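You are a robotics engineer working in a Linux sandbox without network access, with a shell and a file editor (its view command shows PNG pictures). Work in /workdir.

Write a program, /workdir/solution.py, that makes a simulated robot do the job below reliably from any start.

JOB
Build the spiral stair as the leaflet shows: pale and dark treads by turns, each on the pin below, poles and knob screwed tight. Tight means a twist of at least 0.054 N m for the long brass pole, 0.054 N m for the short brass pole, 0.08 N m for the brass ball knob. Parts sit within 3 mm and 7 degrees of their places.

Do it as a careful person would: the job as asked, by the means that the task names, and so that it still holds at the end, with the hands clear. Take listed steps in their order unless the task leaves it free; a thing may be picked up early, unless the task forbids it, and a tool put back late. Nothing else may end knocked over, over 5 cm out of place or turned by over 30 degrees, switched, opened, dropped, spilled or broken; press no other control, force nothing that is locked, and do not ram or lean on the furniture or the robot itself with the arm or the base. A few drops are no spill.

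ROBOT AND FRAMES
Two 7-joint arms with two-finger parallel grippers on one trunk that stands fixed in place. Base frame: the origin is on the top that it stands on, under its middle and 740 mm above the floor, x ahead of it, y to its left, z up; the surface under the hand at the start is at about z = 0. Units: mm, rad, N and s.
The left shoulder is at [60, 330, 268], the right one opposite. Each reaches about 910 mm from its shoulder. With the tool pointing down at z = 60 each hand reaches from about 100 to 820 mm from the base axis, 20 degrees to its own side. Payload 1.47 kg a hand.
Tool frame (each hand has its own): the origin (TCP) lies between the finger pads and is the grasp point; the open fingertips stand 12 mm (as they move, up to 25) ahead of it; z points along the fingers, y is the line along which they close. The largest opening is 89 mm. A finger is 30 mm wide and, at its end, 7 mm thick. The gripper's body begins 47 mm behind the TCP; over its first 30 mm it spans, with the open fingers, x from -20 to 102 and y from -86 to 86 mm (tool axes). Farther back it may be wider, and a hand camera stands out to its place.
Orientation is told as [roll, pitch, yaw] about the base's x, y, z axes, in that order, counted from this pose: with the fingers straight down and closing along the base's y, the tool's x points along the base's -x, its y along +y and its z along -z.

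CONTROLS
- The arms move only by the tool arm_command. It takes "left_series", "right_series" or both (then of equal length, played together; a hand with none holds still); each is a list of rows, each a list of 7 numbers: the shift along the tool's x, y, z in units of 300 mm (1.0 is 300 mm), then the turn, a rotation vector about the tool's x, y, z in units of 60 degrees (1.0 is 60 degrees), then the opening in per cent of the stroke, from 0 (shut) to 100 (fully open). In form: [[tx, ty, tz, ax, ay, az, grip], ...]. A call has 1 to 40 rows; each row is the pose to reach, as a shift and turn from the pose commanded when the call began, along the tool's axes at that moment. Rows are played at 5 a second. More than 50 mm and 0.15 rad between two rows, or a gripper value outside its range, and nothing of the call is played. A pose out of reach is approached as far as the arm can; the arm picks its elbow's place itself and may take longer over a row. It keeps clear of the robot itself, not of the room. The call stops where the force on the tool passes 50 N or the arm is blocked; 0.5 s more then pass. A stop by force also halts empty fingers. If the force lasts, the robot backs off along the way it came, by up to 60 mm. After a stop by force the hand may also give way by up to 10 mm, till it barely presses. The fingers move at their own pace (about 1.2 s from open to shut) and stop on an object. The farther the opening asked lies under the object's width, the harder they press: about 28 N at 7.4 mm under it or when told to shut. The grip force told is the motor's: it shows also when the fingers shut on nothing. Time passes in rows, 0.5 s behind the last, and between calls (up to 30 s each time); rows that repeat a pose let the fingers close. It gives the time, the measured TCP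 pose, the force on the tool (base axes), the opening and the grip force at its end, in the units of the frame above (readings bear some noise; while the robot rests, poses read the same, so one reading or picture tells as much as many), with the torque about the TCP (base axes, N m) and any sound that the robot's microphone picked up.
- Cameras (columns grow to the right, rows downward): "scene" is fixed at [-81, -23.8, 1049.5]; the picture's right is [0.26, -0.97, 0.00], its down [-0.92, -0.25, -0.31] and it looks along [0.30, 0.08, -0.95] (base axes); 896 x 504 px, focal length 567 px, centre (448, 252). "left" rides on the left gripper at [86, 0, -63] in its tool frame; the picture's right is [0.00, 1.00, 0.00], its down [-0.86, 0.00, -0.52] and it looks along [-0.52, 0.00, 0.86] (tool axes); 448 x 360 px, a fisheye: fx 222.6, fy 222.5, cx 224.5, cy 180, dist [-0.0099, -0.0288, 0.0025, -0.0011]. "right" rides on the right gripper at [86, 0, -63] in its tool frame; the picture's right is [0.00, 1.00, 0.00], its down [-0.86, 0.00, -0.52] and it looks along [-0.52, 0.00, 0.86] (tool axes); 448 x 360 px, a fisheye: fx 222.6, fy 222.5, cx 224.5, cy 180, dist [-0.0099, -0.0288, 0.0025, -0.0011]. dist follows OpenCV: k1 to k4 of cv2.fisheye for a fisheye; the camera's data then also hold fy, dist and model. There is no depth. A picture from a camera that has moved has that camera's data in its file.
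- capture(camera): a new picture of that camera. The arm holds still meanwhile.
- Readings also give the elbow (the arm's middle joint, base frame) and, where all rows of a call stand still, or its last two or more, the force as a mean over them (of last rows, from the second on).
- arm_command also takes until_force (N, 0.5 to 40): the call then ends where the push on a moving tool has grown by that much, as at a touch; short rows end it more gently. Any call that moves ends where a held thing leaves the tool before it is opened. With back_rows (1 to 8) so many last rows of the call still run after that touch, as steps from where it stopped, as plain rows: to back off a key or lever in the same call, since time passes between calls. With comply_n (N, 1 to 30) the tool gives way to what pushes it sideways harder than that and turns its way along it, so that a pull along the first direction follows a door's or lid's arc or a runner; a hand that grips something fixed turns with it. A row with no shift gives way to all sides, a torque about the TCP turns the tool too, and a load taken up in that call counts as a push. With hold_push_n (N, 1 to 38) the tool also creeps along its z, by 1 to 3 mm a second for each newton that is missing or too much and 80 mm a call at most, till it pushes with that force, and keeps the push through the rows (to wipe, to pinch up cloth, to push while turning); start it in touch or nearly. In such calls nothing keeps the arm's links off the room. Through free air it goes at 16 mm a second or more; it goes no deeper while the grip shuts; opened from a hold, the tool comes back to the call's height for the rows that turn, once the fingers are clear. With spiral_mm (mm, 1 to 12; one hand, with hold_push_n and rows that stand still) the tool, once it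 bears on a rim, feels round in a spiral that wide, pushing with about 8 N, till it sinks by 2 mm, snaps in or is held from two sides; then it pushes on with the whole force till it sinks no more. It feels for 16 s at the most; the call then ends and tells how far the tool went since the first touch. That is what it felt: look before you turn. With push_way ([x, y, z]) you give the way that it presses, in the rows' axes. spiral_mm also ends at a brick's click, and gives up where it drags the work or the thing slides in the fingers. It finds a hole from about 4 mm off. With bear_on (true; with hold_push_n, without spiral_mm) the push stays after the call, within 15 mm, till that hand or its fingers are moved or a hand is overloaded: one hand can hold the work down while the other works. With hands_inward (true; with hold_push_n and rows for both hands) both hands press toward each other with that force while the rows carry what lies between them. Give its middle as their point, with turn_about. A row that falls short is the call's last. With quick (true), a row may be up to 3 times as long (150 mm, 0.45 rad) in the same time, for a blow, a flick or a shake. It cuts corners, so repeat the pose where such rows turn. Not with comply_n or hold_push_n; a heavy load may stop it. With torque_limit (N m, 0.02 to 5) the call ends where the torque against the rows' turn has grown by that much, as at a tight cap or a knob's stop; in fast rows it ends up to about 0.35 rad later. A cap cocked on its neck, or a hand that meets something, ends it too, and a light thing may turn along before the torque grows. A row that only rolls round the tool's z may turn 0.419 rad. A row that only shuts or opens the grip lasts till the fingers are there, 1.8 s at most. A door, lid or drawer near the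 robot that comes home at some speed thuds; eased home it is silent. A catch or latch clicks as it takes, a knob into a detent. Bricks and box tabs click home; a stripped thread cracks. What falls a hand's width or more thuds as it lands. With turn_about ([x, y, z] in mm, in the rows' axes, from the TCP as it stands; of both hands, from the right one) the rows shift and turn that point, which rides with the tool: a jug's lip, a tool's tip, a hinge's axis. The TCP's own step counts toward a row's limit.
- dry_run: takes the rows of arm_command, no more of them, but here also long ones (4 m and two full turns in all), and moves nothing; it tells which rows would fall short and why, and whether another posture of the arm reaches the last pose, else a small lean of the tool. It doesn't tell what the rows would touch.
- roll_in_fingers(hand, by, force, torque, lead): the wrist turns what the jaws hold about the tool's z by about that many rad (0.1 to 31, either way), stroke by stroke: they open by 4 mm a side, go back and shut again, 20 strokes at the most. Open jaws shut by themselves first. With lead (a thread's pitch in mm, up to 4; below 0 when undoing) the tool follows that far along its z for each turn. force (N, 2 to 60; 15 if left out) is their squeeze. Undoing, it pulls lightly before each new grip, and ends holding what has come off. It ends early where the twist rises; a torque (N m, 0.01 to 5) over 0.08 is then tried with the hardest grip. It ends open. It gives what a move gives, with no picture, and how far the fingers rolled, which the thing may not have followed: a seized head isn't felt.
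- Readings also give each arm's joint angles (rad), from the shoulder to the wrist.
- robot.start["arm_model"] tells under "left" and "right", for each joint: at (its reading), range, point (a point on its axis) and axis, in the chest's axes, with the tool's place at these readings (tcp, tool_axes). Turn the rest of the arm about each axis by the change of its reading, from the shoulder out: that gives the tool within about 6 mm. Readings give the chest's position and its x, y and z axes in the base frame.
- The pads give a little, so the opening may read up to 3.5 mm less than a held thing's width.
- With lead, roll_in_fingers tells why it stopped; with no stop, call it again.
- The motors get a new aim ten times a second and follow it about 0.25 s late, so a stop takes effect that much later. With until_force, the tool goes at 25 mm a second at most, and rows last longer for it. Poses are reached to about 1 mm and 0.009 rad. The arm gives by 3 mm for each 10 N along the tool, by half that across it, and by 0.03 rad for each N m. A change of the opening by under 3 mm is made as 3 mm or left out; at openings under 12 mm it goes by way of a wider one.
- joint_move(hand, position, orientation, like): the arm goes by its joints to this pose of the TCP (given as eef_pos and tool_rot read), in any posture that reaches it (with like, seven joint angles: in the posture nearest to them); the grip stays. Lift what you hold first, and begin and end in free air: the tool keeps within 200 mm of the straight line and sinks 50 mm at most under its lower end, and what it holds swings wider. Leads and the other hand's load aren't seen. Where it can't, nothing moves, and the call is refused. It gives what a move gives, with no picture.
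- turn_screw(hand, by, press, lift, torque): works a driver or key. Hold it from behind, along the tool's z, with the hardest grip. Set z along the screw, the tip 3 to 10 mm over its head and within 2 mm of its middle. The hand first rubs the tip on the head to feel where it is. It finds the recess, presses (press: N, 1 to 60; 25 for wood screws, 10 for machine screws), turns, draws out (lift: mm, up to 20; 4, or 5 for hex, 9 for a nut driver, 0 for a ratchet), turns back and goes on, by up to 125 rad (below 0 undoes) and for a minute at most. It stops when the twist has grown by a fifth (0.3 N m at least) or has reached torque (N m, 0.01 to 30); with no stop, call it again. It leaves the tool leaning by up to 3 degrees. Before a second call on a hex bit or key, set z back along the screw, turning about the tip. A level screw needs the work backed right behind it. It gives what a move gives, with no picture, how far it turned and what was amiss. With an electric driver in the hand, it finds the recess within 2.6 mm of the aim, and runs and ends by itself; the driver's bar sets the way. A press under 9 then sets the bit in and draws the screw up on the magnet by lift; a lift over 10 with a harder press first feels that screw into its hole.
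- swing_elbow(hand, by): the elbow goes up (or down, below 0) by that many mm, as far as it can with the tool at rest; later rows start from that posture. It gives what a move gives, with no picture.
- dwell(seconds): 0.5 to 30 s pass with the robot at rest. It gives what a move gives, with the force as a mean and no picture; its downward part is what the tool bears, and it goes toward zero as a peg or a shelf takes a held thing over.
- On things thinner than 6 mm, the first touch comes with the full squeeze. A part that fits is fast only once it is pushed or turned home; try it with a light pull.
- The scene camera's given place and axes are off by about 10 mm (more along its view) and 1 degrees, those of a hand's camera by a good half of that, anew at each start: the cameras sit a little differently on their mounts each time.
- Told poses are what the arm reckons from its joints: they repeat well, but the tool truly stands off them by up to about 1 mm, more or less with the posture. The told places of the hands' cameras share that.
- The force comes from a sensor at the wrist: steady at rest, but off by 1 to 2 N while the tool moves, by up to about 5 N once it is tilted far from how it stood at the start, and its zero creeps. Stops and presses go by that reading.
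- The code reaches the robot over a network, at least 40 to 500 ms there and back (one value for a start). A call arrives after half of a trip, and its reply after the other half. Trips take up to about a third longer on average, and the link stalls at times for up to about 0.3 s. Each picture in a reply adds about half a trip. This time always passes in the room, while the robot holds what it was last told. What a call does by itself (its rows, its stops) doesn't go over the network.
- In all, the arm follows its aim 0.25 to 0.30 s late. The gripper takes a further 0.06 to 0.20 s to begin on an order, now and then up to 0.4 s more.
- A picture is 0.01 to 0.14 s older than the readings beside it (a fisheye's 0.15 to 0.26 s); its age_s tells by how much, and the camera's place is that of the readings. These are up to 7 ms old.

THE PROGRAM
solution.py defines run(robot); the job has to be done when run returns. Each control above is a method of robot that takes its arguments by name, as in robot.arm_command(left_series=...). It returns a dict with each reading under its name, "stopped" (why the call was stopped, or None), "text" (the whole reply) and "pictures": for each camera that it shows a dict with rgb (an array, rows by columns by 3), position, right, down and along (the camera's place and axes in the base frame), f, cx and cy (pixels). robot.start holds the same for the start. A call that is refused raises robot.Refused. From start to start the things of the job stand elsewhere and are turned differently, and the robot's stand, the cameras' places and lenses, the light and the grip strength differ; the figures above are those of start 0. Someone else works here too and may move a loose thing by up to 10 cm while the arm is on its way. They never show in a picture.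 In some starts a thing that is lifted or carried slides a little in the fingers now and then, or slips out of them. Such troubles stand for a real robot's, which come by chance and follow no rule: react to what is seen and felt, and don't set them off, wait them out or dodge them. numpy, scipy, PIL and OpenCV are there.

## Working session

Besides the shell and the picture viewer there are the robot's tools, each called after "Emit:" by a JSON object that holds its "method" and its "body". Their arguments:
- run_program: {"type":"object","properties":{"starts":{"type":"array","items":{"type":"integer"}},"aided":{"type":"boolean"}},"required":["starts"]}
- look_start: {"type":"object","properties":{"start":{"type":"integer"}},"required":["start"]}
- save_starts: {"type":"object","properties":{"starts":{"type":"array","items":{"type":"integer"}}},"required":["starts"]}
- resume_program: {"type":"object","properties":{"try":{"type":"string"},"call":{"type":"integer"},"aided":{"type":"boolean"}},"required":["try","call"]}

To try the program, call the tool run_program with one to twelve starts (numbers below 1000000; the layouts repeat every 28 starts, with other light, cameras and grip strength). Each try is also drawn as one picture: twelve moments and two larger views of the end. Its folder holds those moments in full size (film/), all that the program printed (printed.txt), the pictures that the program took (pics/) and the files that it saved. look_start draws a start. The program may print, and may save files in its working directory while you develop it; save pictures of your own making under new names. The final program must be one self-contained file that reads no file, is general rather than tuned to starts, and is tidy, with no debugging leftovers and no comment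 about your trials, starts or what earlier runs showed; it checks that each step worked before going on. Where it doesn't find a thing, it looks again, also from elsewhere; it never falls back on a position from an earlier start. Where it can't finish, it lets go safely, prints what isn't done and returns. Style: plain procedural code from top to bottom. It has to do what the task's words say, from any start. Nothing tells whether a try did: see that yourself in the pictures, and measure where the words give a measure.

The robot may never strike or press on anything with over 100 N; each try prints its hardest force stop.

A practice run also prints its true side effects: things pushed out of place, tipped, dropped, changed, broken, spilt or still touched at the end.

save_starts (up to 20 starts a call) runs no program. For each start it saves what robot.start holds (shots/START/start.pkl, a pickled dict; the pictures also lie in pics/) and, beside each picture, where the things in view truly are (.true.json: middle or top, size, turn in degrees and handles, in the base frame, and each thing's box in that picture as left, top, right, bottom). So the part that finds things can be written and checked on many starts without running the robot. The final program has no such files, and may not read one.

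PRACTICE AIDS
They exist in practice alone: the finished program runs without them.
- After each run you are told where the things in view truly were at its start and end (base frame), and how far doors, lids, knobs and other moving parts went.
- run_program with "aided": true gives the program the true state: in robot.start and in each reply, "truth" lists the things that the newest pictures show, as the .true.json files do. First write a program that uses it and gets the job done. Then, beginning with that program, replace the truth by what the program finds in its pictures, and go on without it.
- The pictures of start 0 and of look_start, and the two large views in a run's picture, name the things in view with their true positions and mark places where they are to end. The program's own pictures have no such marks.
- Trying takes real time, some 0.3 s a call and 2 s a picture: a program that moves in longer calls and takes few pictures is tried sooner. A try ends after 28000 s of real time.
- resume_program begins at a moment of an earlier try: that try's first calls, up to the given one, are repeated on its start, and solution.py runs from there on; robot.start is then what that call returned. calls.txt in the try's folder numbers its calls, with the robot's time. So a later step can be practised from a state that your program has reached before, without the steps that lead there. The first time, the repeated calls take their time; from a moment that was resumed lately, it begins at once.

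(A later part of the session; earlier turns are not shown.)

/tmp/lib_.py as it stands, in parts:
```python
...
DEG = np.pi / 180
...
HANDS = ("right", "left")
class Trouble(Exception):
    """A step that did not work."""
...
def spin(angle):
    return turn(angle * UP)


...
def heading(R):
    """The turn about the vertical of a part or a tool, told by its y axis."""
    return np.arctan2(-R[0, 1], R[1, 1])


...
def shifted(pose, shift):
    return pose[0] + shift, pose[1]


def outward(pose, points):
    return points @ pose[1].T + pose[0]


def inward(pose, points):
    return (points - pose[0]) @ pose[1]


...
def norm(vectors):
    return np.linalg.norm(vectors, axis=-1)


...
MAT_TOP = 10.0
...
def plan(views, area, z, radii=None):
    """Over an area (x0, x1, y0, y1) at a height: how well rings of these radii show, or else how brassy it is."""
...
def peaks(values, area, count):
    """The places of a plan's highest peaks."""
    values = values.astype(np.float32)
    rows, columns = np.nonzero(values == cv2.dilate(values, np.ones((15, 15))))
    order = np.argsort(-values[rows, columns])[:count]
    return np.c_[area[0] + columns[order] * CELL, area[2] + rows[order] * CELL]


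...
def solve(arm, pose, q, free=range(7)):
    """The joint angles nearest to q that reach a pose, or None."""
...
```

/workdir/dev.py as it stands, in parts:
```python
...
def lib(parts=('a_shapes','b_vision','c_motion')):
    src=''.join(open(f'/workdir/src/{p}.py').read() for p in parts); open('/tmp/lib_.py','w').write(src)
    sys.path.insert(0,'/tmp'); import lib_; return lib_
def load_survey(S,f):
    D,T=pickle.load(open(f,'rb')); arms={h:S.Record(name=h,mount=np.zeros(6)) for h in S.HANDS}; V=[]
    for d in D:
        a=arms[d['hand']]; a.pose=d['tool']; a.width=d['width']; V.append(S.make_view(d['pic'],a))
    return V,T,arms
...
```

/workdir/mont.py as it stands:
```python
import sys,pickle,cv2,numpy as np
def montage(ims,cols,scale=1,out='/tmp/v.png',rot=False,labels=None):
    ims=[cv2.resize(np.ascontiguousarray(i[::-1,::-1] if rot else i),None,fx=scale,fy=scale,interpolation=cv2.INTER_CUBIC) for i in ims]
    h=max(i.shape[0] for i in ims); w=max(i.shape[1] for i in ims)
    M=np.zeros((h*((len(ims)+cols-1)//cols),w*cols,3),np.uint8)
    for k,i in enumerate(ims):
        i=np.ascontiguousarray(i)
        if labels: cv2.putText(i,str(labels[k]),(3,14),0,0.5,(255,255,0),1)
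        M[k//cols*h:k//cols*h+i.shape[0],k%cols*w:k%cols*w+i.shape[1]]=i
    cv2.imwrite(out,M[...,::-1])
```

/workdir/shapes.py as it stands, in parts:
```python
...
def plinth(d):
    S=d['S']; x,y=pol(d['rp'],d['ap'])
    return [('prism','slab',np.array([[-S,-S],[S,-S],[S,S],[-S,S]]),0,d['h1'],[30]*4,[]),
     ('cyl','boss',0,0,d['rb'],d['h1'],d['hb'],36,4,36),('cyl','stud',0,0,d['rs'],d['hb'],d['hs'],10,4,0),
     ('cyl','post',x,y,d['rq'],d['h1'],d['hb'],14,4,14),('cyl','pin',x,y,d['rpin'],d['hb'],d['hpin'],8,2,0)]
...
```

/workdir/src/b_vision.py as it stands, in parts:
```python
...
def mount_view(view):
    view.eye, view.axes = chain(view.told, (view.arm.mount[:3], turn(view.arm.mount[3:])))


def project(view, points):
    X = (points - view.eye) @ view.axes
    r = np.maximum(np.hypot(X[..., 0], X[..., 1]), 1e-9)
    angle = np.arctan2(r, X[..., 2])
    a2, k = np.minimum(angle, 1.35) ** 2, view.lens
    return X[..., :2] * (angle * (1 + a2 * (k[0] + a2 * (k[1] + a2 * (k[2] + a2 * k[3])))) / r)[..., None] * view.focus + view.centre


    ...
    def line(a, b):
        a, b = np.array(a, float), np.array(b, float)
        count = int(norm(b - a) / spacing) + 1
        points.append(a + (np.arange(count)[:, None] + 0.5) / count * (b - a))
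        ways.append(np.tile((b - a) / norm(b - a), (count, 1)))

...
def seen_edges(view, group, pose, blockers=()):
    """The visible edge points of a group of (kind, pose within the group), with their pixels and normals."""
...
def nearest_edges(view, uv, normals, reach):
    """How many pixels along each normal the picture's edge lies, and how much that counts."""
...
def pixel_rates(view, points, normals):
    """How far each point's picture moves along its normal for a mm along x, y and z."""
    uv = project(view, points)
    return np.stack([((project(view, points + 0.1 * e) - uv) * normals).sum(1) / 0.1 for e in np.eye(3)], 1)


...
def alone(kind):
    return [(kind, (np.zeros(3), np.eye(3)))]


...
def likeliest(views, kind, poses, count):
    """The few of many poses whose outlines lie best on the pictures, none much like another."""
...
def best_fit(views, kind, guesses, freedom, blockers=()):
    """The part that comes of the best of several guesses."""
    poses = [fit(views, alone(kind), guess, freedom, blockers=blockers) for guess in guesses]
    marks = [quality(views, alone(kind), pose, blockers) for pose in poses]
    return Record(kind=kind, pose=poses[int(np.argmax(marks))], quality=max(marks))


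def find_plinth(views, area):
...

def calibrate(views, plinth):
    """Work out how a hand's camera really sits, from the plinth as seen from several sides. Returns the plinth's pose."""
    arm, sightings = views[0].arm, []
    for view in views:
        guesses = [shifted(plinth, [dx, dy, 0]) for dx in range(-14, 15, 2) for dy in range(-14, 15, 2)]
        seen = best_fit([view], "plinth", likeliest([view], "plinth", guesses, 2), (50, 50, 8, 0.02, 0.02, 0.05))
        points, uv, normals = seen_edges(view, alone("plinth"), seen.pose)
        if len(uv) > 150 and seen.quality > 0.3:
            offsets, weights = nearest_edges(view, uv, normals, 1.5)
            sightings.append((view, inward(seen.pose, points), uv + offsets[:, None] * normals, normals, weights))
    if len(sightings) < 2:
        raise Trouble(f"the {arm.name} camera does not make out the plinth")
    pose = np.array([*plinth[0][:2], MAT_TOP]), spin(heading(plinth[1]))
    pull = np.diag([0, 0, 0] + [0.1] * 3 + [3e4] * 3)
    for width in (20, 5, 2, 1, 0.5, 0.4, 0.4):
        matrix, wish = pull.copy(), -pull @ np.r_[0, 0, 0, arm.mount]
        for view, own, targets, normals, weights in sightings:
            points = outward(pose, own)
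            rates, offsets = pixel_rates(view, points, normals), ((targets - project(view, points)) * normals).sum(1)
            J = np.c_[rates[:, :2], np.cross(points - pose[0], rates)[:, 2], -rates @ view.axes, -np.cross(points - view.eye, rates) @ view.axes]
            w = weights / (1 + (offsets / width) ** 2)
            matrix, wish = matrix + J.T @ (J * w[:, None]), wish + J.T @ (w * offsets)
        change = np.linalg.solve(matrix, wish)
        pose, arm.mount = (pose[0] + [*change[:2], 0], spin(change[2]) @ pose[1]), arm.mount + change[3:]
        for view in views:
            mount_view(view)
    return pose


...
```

```bash
cd /workdir; python - <<'E'
s=open('src/b_vision.py').read()
a=s.index('def calibrate('); b=s.index('LEANS =')
s=s[:a]+'''def finger_edges(view):
    """Points along the silhouettes of the wide open fingers, with their pixels and normals."""
    edges = np.array([[[-15, 44.75, -22], [-15, 44.75, 6]], [[-11, 44.4, 10], [11, 44.4, 10]],
                      [[15, 46, 10.2], [15, 50, 10.2]], [[15, 52, 7], [15, 52, -2]]])
    lines = [np.linspace(*edge * [1, side, 1], int(norm(edge[1] - edge[0])) + 2) for edge in edges for side in (1, -1)]
    points, ahead = (outward(view.tool, np.vstack([line[part] for line in lines])) for part in (slice(-1), slice(1, None)))
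    uv = project(view, points)
    along = project(view, ahead) - uv
    return points, uv, along[:, ::-1] * [1, -1] / norm(along)[:, None]


def calibrate(views, plinth):
    """Work out how a hand's camera really sits, from its fingers and from the plinth as seen from several sides.
    Returns the plinth's pose."""
    arm, sightings = views[0].arm, []
    for view in views:
        guesses = [shifted(plinth, [dx, dy, 0]) for dx in range(-20, 21, 2) for dy in range(-20, 21, 2)]
        seen = best_fit([view], "plinth", likeliest([view], "plinth", guesses, 2), (50, 50, 8, 0.02, 0.02, 0.05))
        points, uv, normals = seen_edges(view, alone("plinth"), seen.pose)
        if len(uv) > 150 and seen.quality > 0.45:
            offsets, weights = nearest_edges(view, uv, normals, 1.5)
            sightings.append((view, inward(seen.pose, points), uv + offsets[:, None] * normals, normals, weights))
    if len(sightings) < 2:
        raise Trouble(f"the {arm.name} camera does not make out the plinth")
    pose = np.array([*plinth[0][:2], MAT_TOP]), spin(heading(plinth[1]))
    pull = np.diag([0, 0, 0] + [0.1] * 3 + [3e4] * 3)
    for width, finger_reach in ((20, 0), (5, 0), (2, 0), (1, 0), (3, 7), (2, 5), (1, 3), (0.6, 2), (0.5, 2), (0.5, 2)):
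        measured = []
        for view, own, targets, normals, weights in sightings:
            points = outward(pose, own)
            measured.append((view, points, normals, ((targets - project(view, points)) * normals).sum(1), weights, 1))
        for view in views if finger_reach else ():
            points, uv, normals = finger_edges(view)
            measured.append((view, points, normals, *nearest_edges(view, uv, normals, finger_reach), 0))
        matrix, wish = pull, -pull @ np.r_[0, 0, 0, arm.mount]
        for view, points, normals, offsets, weights, on_plinth in measured:
            rates = pixel_rates(view, points, normals)
            J = np.c_[on_plinth * rates[:, :2], on_plinth * np.cross(points - pose[0], rates)[:, 2],
                      -rates @ view.axes, -np.cross(points - view.eye, rates) @ view.axes]
            w = weights / (1 + (offsets / width) ** 2)
            matrix, wish = matrix + J.T @ (J * w[:, None]), wish + J.T @ (w * offsets)
        change = np.linalg.solve(matrix, wish)
        pose, arm.mount = (pose[0] + [*change[:2], 0], spin(change[2]) @ pose[1]), arm.mount + change[3:]
        for view in views:
            mount_view(view)
    return pose


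'''+s[b:]
open('src/b_vision.py','w').write(s)
E
cat > /tmp/c.py <<'E'
import sys; sys.path.insert(0,'/workdir')
from dev import *
S=lib(); from lib_ import *
M=pickle.load(open('/tmp/mounts.pkl','rb')); A=[];E=[]
for f in M:
    V,T,arms=load_survey(S,f)
    pl=find_plinth(V[:1],(150,480,-300,130)); tp=[t_['centre'] for t_ in T if 'plinth' in t_['name']][0]
    for h in HANDS:
        p=calibrate([v for v in V if v.arm.name==h],pl.pose); d=arms[h].mount-M[f][h]; d[3:]/=DEG; A.append(d); E.append([*(p[0][:2]-tp[:2]),heading(p[1])/DEG])
print(np.round(A,2)); print(np.mean(A,0).round(2),np.std(A,0).round(2),np.std(E,0))
E
export OMP_NUM_THREADS=1; python /tmp/c.py 2>&1 | tail -17
```

```text
[[-0.08  1.11 -0.23  0.41 -0.    0.01]
 [ 0.14  0.6  -0.54  0.14 -0.1   0.04]
 [ 0.16  0.04  0.76  0.04  0.01 -0.14]
 [ 0.21  0.57 -0.16  0.13 -0.02 -0.06]
 [-1.69 -0.44  0.28 -0.07  0.41 -0.11]
 [-2.4  -0.14  0.02  0.06  0.56 -0.11]
 [-0.11 -1.75 -0.08 -0.28  0.06 -0.06]
 [-1.06 -1.02  0.03 -0.2   0.2  -0.03]
 [ 0.55 -1.01  1.35 -0.08 -0.12 -0.13]
 [ 0.21 -0.33  0.48 -0.05 -0.07 -0.1 ]
 [-1.38  0.52 -0.03  0.19  0.34 -0.05]
 [-1.81  1.75 -0.06  0.55  0.39 -0.01]
 [-1.45 -0.57  0.78 -0.07  0.32  0.05]
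 [-2.3  -0.18 -0.05  0.02  0.56 -0.13]
 [-0.24 -0.22  0.64  0.05  0.06 -0.03]
 [-0.15  0.34 -0.78  0.14  0.07 -0.09]]
[-0.71 -0.05  0.15  0.06  0.17 -0.06] [0.96 0.84 0.52 0.2  0.22 0.06] [0.77628264 0.67595826 0.15890186]
```

```bash
cd /workdir; cat > /tmp/c.py <<'E'
import sys; sys.path.insert(0,'/workdir')
from dev import *
S=lib(); from lib_ import *
ims=[]
for f in ('runs/019_start17/survey.pkl','runs/019_start27/survey.pkl'):
    V,T,arms=load_survey(S,f)
    pl=find_plinth(V[:1],(150,480,-300,130))
    for h in HANDS: p=calibrate([v for v in V if v.arm.name==h],pl.pose)
    x,y=p[0][:2]; area=(x-230,x+260,y-470,y+470)
    m=np.min([plan(V,area,z) for z in (45,65,85)],0); print(peaks(m,area,8).round())
    ims.append(cv2.cvtColor(np.clip(m*150,0,255).astype(np.uint8).T[::-1,::-1].copy(),cv2.COLOR_GRAY2RGB))
    ims+=[V[k].rgb.astype(np.uint8)[::-1,::-1] for k in (2,3)]
montage(ims,3)
E
export OMP_NUM_THREADS=1; python /tmp/c.py 2>&1 | tail -17 | tr '\n' ' '
```

```text
[[ 359. -528.]  [ 383.  267.]  [ 330. -540.]  [ 410. -545.]  [ 438.  265.]  [ 179. -455.]  [ 174. -477.]  [ 152. -396.]] [[ 381.  366.]  [ 357. -429.]  [ 328. -441.]  [ 435.  364.]  [ 403. -441.]  [ 451. -248.]  [ 337. -408.]  [ 157. -374.]] 
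```

View /tmp/v.png

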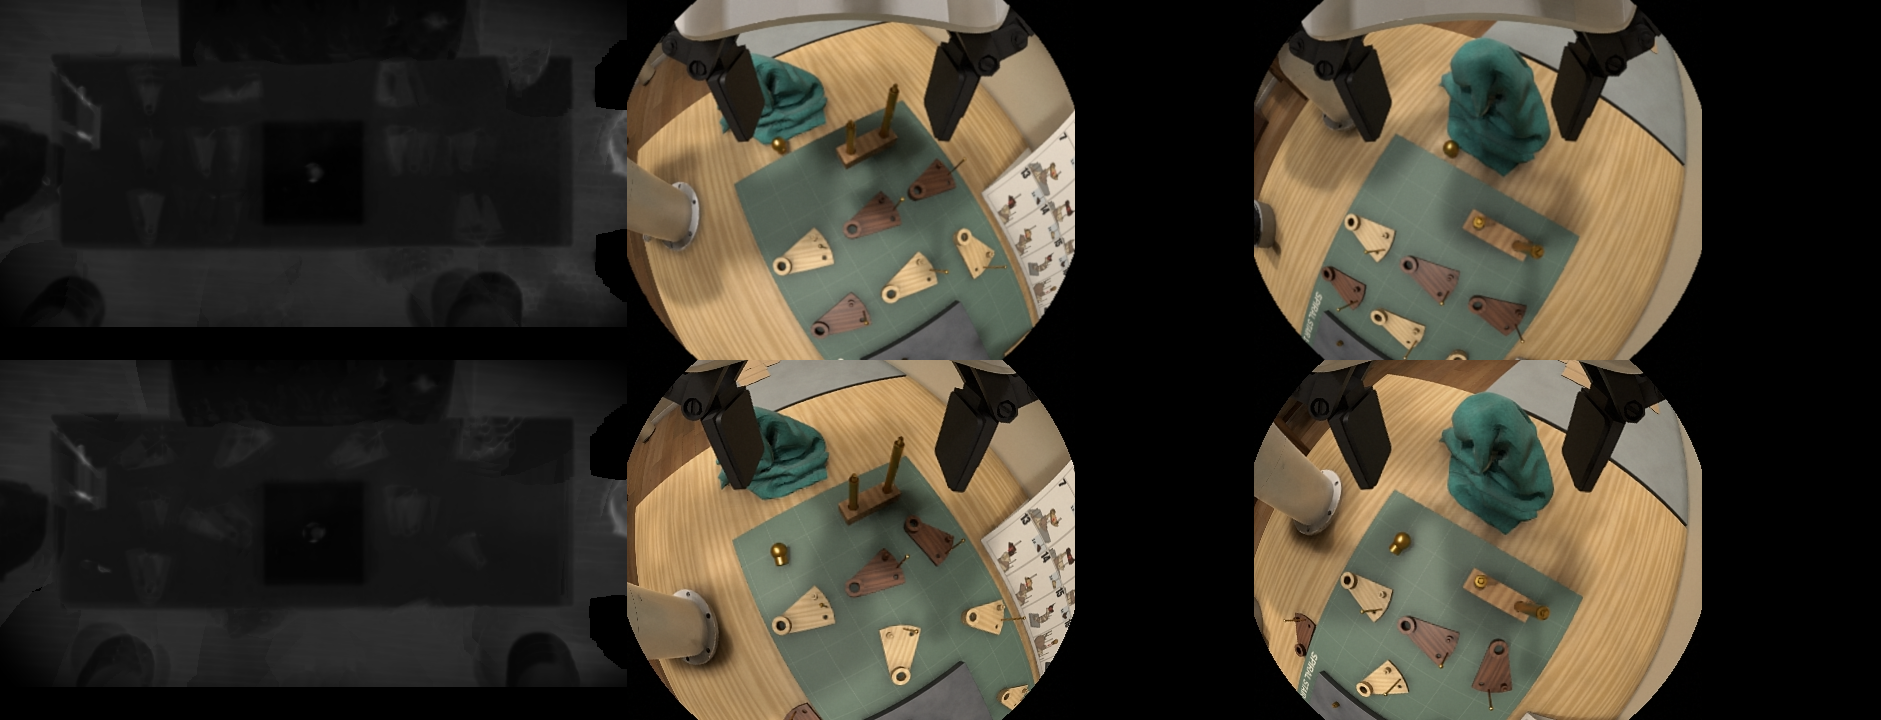

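```bash
cd /workdir; ls; cat src/a_shapes.py
```

```text
cal1.py
cal2.py
cal3.py
dev.py
exp_head.py
kin.py
mock.py
mont.py
pics
runs
shapes.py
shots
solution.py
src
start0
t_jm.py
t_survey.py
truthall.py
vis.py
"""Build the model spiral stair: long pole, seven treads, short pole, four treads, landing, knob.

Everything is found with the hand cameras, by laying the parts' outlines over the pictures.
Lengths are in mm, angles in rad. A pose is a pair (position, rotation matrix).
"""
from types import SimpleNamespace as Record

import cv2
import numpy as np
from scipy.spatial.distance import cdist
from scipy.spatial.transform import Rotation

DEG = np.pi / 180
UP = np.array([0.0, 0.0, 1.0])
HANDS = ("right", "left")


class Trouble(Exception):
    """A step that did not work."""


# ---------------------------------------------------------------- poses

def turn(vector):
    """The rotation matrix of a rotation vector."""
    return cv2.Rodrigues(np.asarray(vector, float))[0]


def turn_between(R0, R1):
    """The rotation vector, in base axes, that leads from R0 to R1."""
    return Rotation.from_matrix(R1 @ R0.T).as_rotvec()


def spin(angle):
    return turn(angle * UP)


def wrap(angle):
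    return (angle + np.pi) % (2 * np.pi) - np.pi


def heading(R):
    """The turn about the vertical of a part or a tool, told by its y axis."""
    return np.arctan2(-R[0, 1], R[1, 1])


def lean(R):
    return np.arccos(min(abs(R[2, 2]), 1.0))


def tool_axes(roll, pitch, yaw):
    return Rotation.from_euler("xyz", [roll, pitch, yaw]).as_matrix() @ np.diag([-1.0, 1.0, -1.0])


def chain(a, b):
    return a[0] + a[1] @ b[0], a[1] @ b[1]


def invert(pose):
    return -pose[0] @ pose[1], pose[1].T


def shifted(pose, shift):
    return pose[0] + shift, pose[1]


def outward(pose, points):
    return points @ pose[1].T + pose[0]


def inward(pose, points):
    return (points - pose[0]) @ pose[1]


def polar(radius, degrees):
    return radius * np.cos(degrees * DEG), radius * np.sin(degrees * DEG)


def norm(vectors):
    return np.linalg.norm(vectors, axis=-1)


# ---------------------------------------------------------------- the kit

MAT_TOP = 10.0
BOSS_TOP = 29.0          # over the plinth's foot
RISE = 17.0              # of one tread
FIRST_PIN = 120 * DEG    # in the plinth's axes
STUD = 9.0
THREAD = 3.0             # the last part of a stud, which has to be screwed
BALL_MIDDLE = 19.0       # over the knob's foot
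POLE_BODY = {"long pole": 119.0, "short pole": 86.0}


def prism(corners, z0, z1):
    return Record(form="prism", corners=np.array(corners, float), z0=z0, z1=z1)


def block(x0, x1, y0, y1, z0, z1):
    return prism([[x0, y0], [x1, y0], [x1, y1], [x0, y1]], z0, z1)


def rod(xy, r, z0, z1, rims=()):
    return Record(form="rod", xy=np.array(xy, float), r=r, z0=z0, z1=z1, rims=rims)


def rim(xy, r, z):
    return Record(form="rim", xy=np.array(xy, float), r=r, rims=(z,))


def ball(xy, r, z):
    return Record(form="ball", middle=np.array([*xy, z], float), r=r)


def step_shape(end, balusters, height):
    """A hub with a wedge of a plate. The origin is under the hub, the pin's hole lies on x."""
    arc = [polar(68, a) for a in np.linspace(-9.2, end, round(end / 8) + 2)]
    solids = [prism([polar(12, -89)] + arc + [polar(12, end + 80)], 0, 6),
              rod((0, 0), 12, 0, RISE, (0, RISE)), rim((0, 0), 6.4, RISE), rim((57.2, 0), 2.8, 6)]
    for angle in balusters:
        solids += [rod(polar(63.2, angle), 1.27, 6, height), ball(polar(63.2, angle), 2.3, height)]
    return solids


def pole_shape(body):
    return [rod((0, 0), 6, 0, body - 1.2, (0, body - 1.2)), rod((0, 0), 3, body - 1.2, body + STUD - 0.6, (body + STUD - 0.6,))]


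SHAPES = {
    "plinth": [block(-80, 80, -80, 80, 0, 16.7), rod((0, 0), 12, 16.7, BOSS_TOP, (16.7, BOSS_TOP)),
               rod((0, 0), 3, BOSS_TOP, 37.4, (37.4,)), rod(polar(57.2, 120), 4.5, 16.7, BOSS_TOP, (16.7, BOSS_TOP)),
               rod(polar(57.2, 120), 2, BOSS_TOP, 34.5)],
    "tread": step_shape(38.8, [10.5], 62.6) + [rod(polar(57.2, 30), 4.5, 6, RISE, (RISE,)), rod(polar(57.2, 30), 2, RISE, 22.5)],
    "landing": step_shape(78.8, [10.5, 31.5, 52.5, 73.5], 69),
    "long pole": pole_shape(POLE_BODY["long pole"]),
    "short pole": pole_shape(POLE_BODY["short pole"]),
    "knob": [rod((0, 0), 9, 0, 11, (0,)), ball((0, 0), 12, BALL_MIDDLE)],
    "holder": [block(-40, 40, -11, 11, 0, 18)],
}


def spheres_of(solids):
    """Spheres (x, y, z, r) that stand in for a shape where clearances are reckoned."""
    found = []
    for s in solids:
        if s.form == "ball":
            found.append([*s.middle, s.r])
        elif s.form == "rod":
            r = max(s.r, 3)
            found += [[*s.xy, z, r + 1] for z in np.linspace(s.z0 + r / 2, s.z1 - r / 2, int((s.z1 - s.z0) / (1.5 * r)) + 2)]
        elif s.form == "prism":
            r, middle = (s.z1 - s.z0) / 2 + 1, s.corners.mean(0)
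            inset = s.corners - (s.corners - middle) / norm(s.corners - middle)[:, None] * r
            for share in np.linspace(1, 0, int(norm(inset - middle).min() / (3 * r)) + 2, endpoint=False):
                ring = middle + share * (inset - middle)
                for a, b in zip(ring, np.roll(ring, -1, 0)):
                    found += [[*xy, (s.z0 + s.z1) / 2, r] for xy in np.linspace(a, b, int(norm(b - a) / (2 * r)) + 1, endpoint=False)]
    return np.array(found)


SPHERES = {kind: spheres_of(solids) for kind, solids in SHAPES.items()}
SPHERES["landing"] = np.vstack([SPHERES["landing"], [[*polar(63.2, a), 65, 5] for a in range(10, 78, 6)]])


def spheres_at(kind, pose):
    return np.c_[outward(pose, SPHERES[kind][:, :3]), SPHERES[kind][:, 3]]


def hand_boxes(width):
    """The gripper with its camera as boxes (x0, x1, y0, y1, z0, z1) in the tool's axes."""
    half, tip = width / 2, 25 - 13 * (max(width - 30, 0) / 59) ** 2
    finger = [[-10, 10, half, half + 8, tip - 12, tip], [-16, 16, half, half + 13, -45, tip - 6],
              [-8, 8, half, half + 32, -45, tip - 43], [-8, 8, half, min(half + 51, 86), -62, -31]]
    other = [[x0, x1, -y1, -y0, z0, z1] for x0, x1, y0, y1, z0, z1 in finger]
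    body = [[-27, 27, -53, 53, -85, -43], [-38, 38, -53, 53, -160, -85], [-53, 0, -18, 18, -120, -77],
            [38, 80, -12, 12, -120, -86], [70, 104, -22, 22, -90, -56]]
    return np.array(finger + other + body, float)
```

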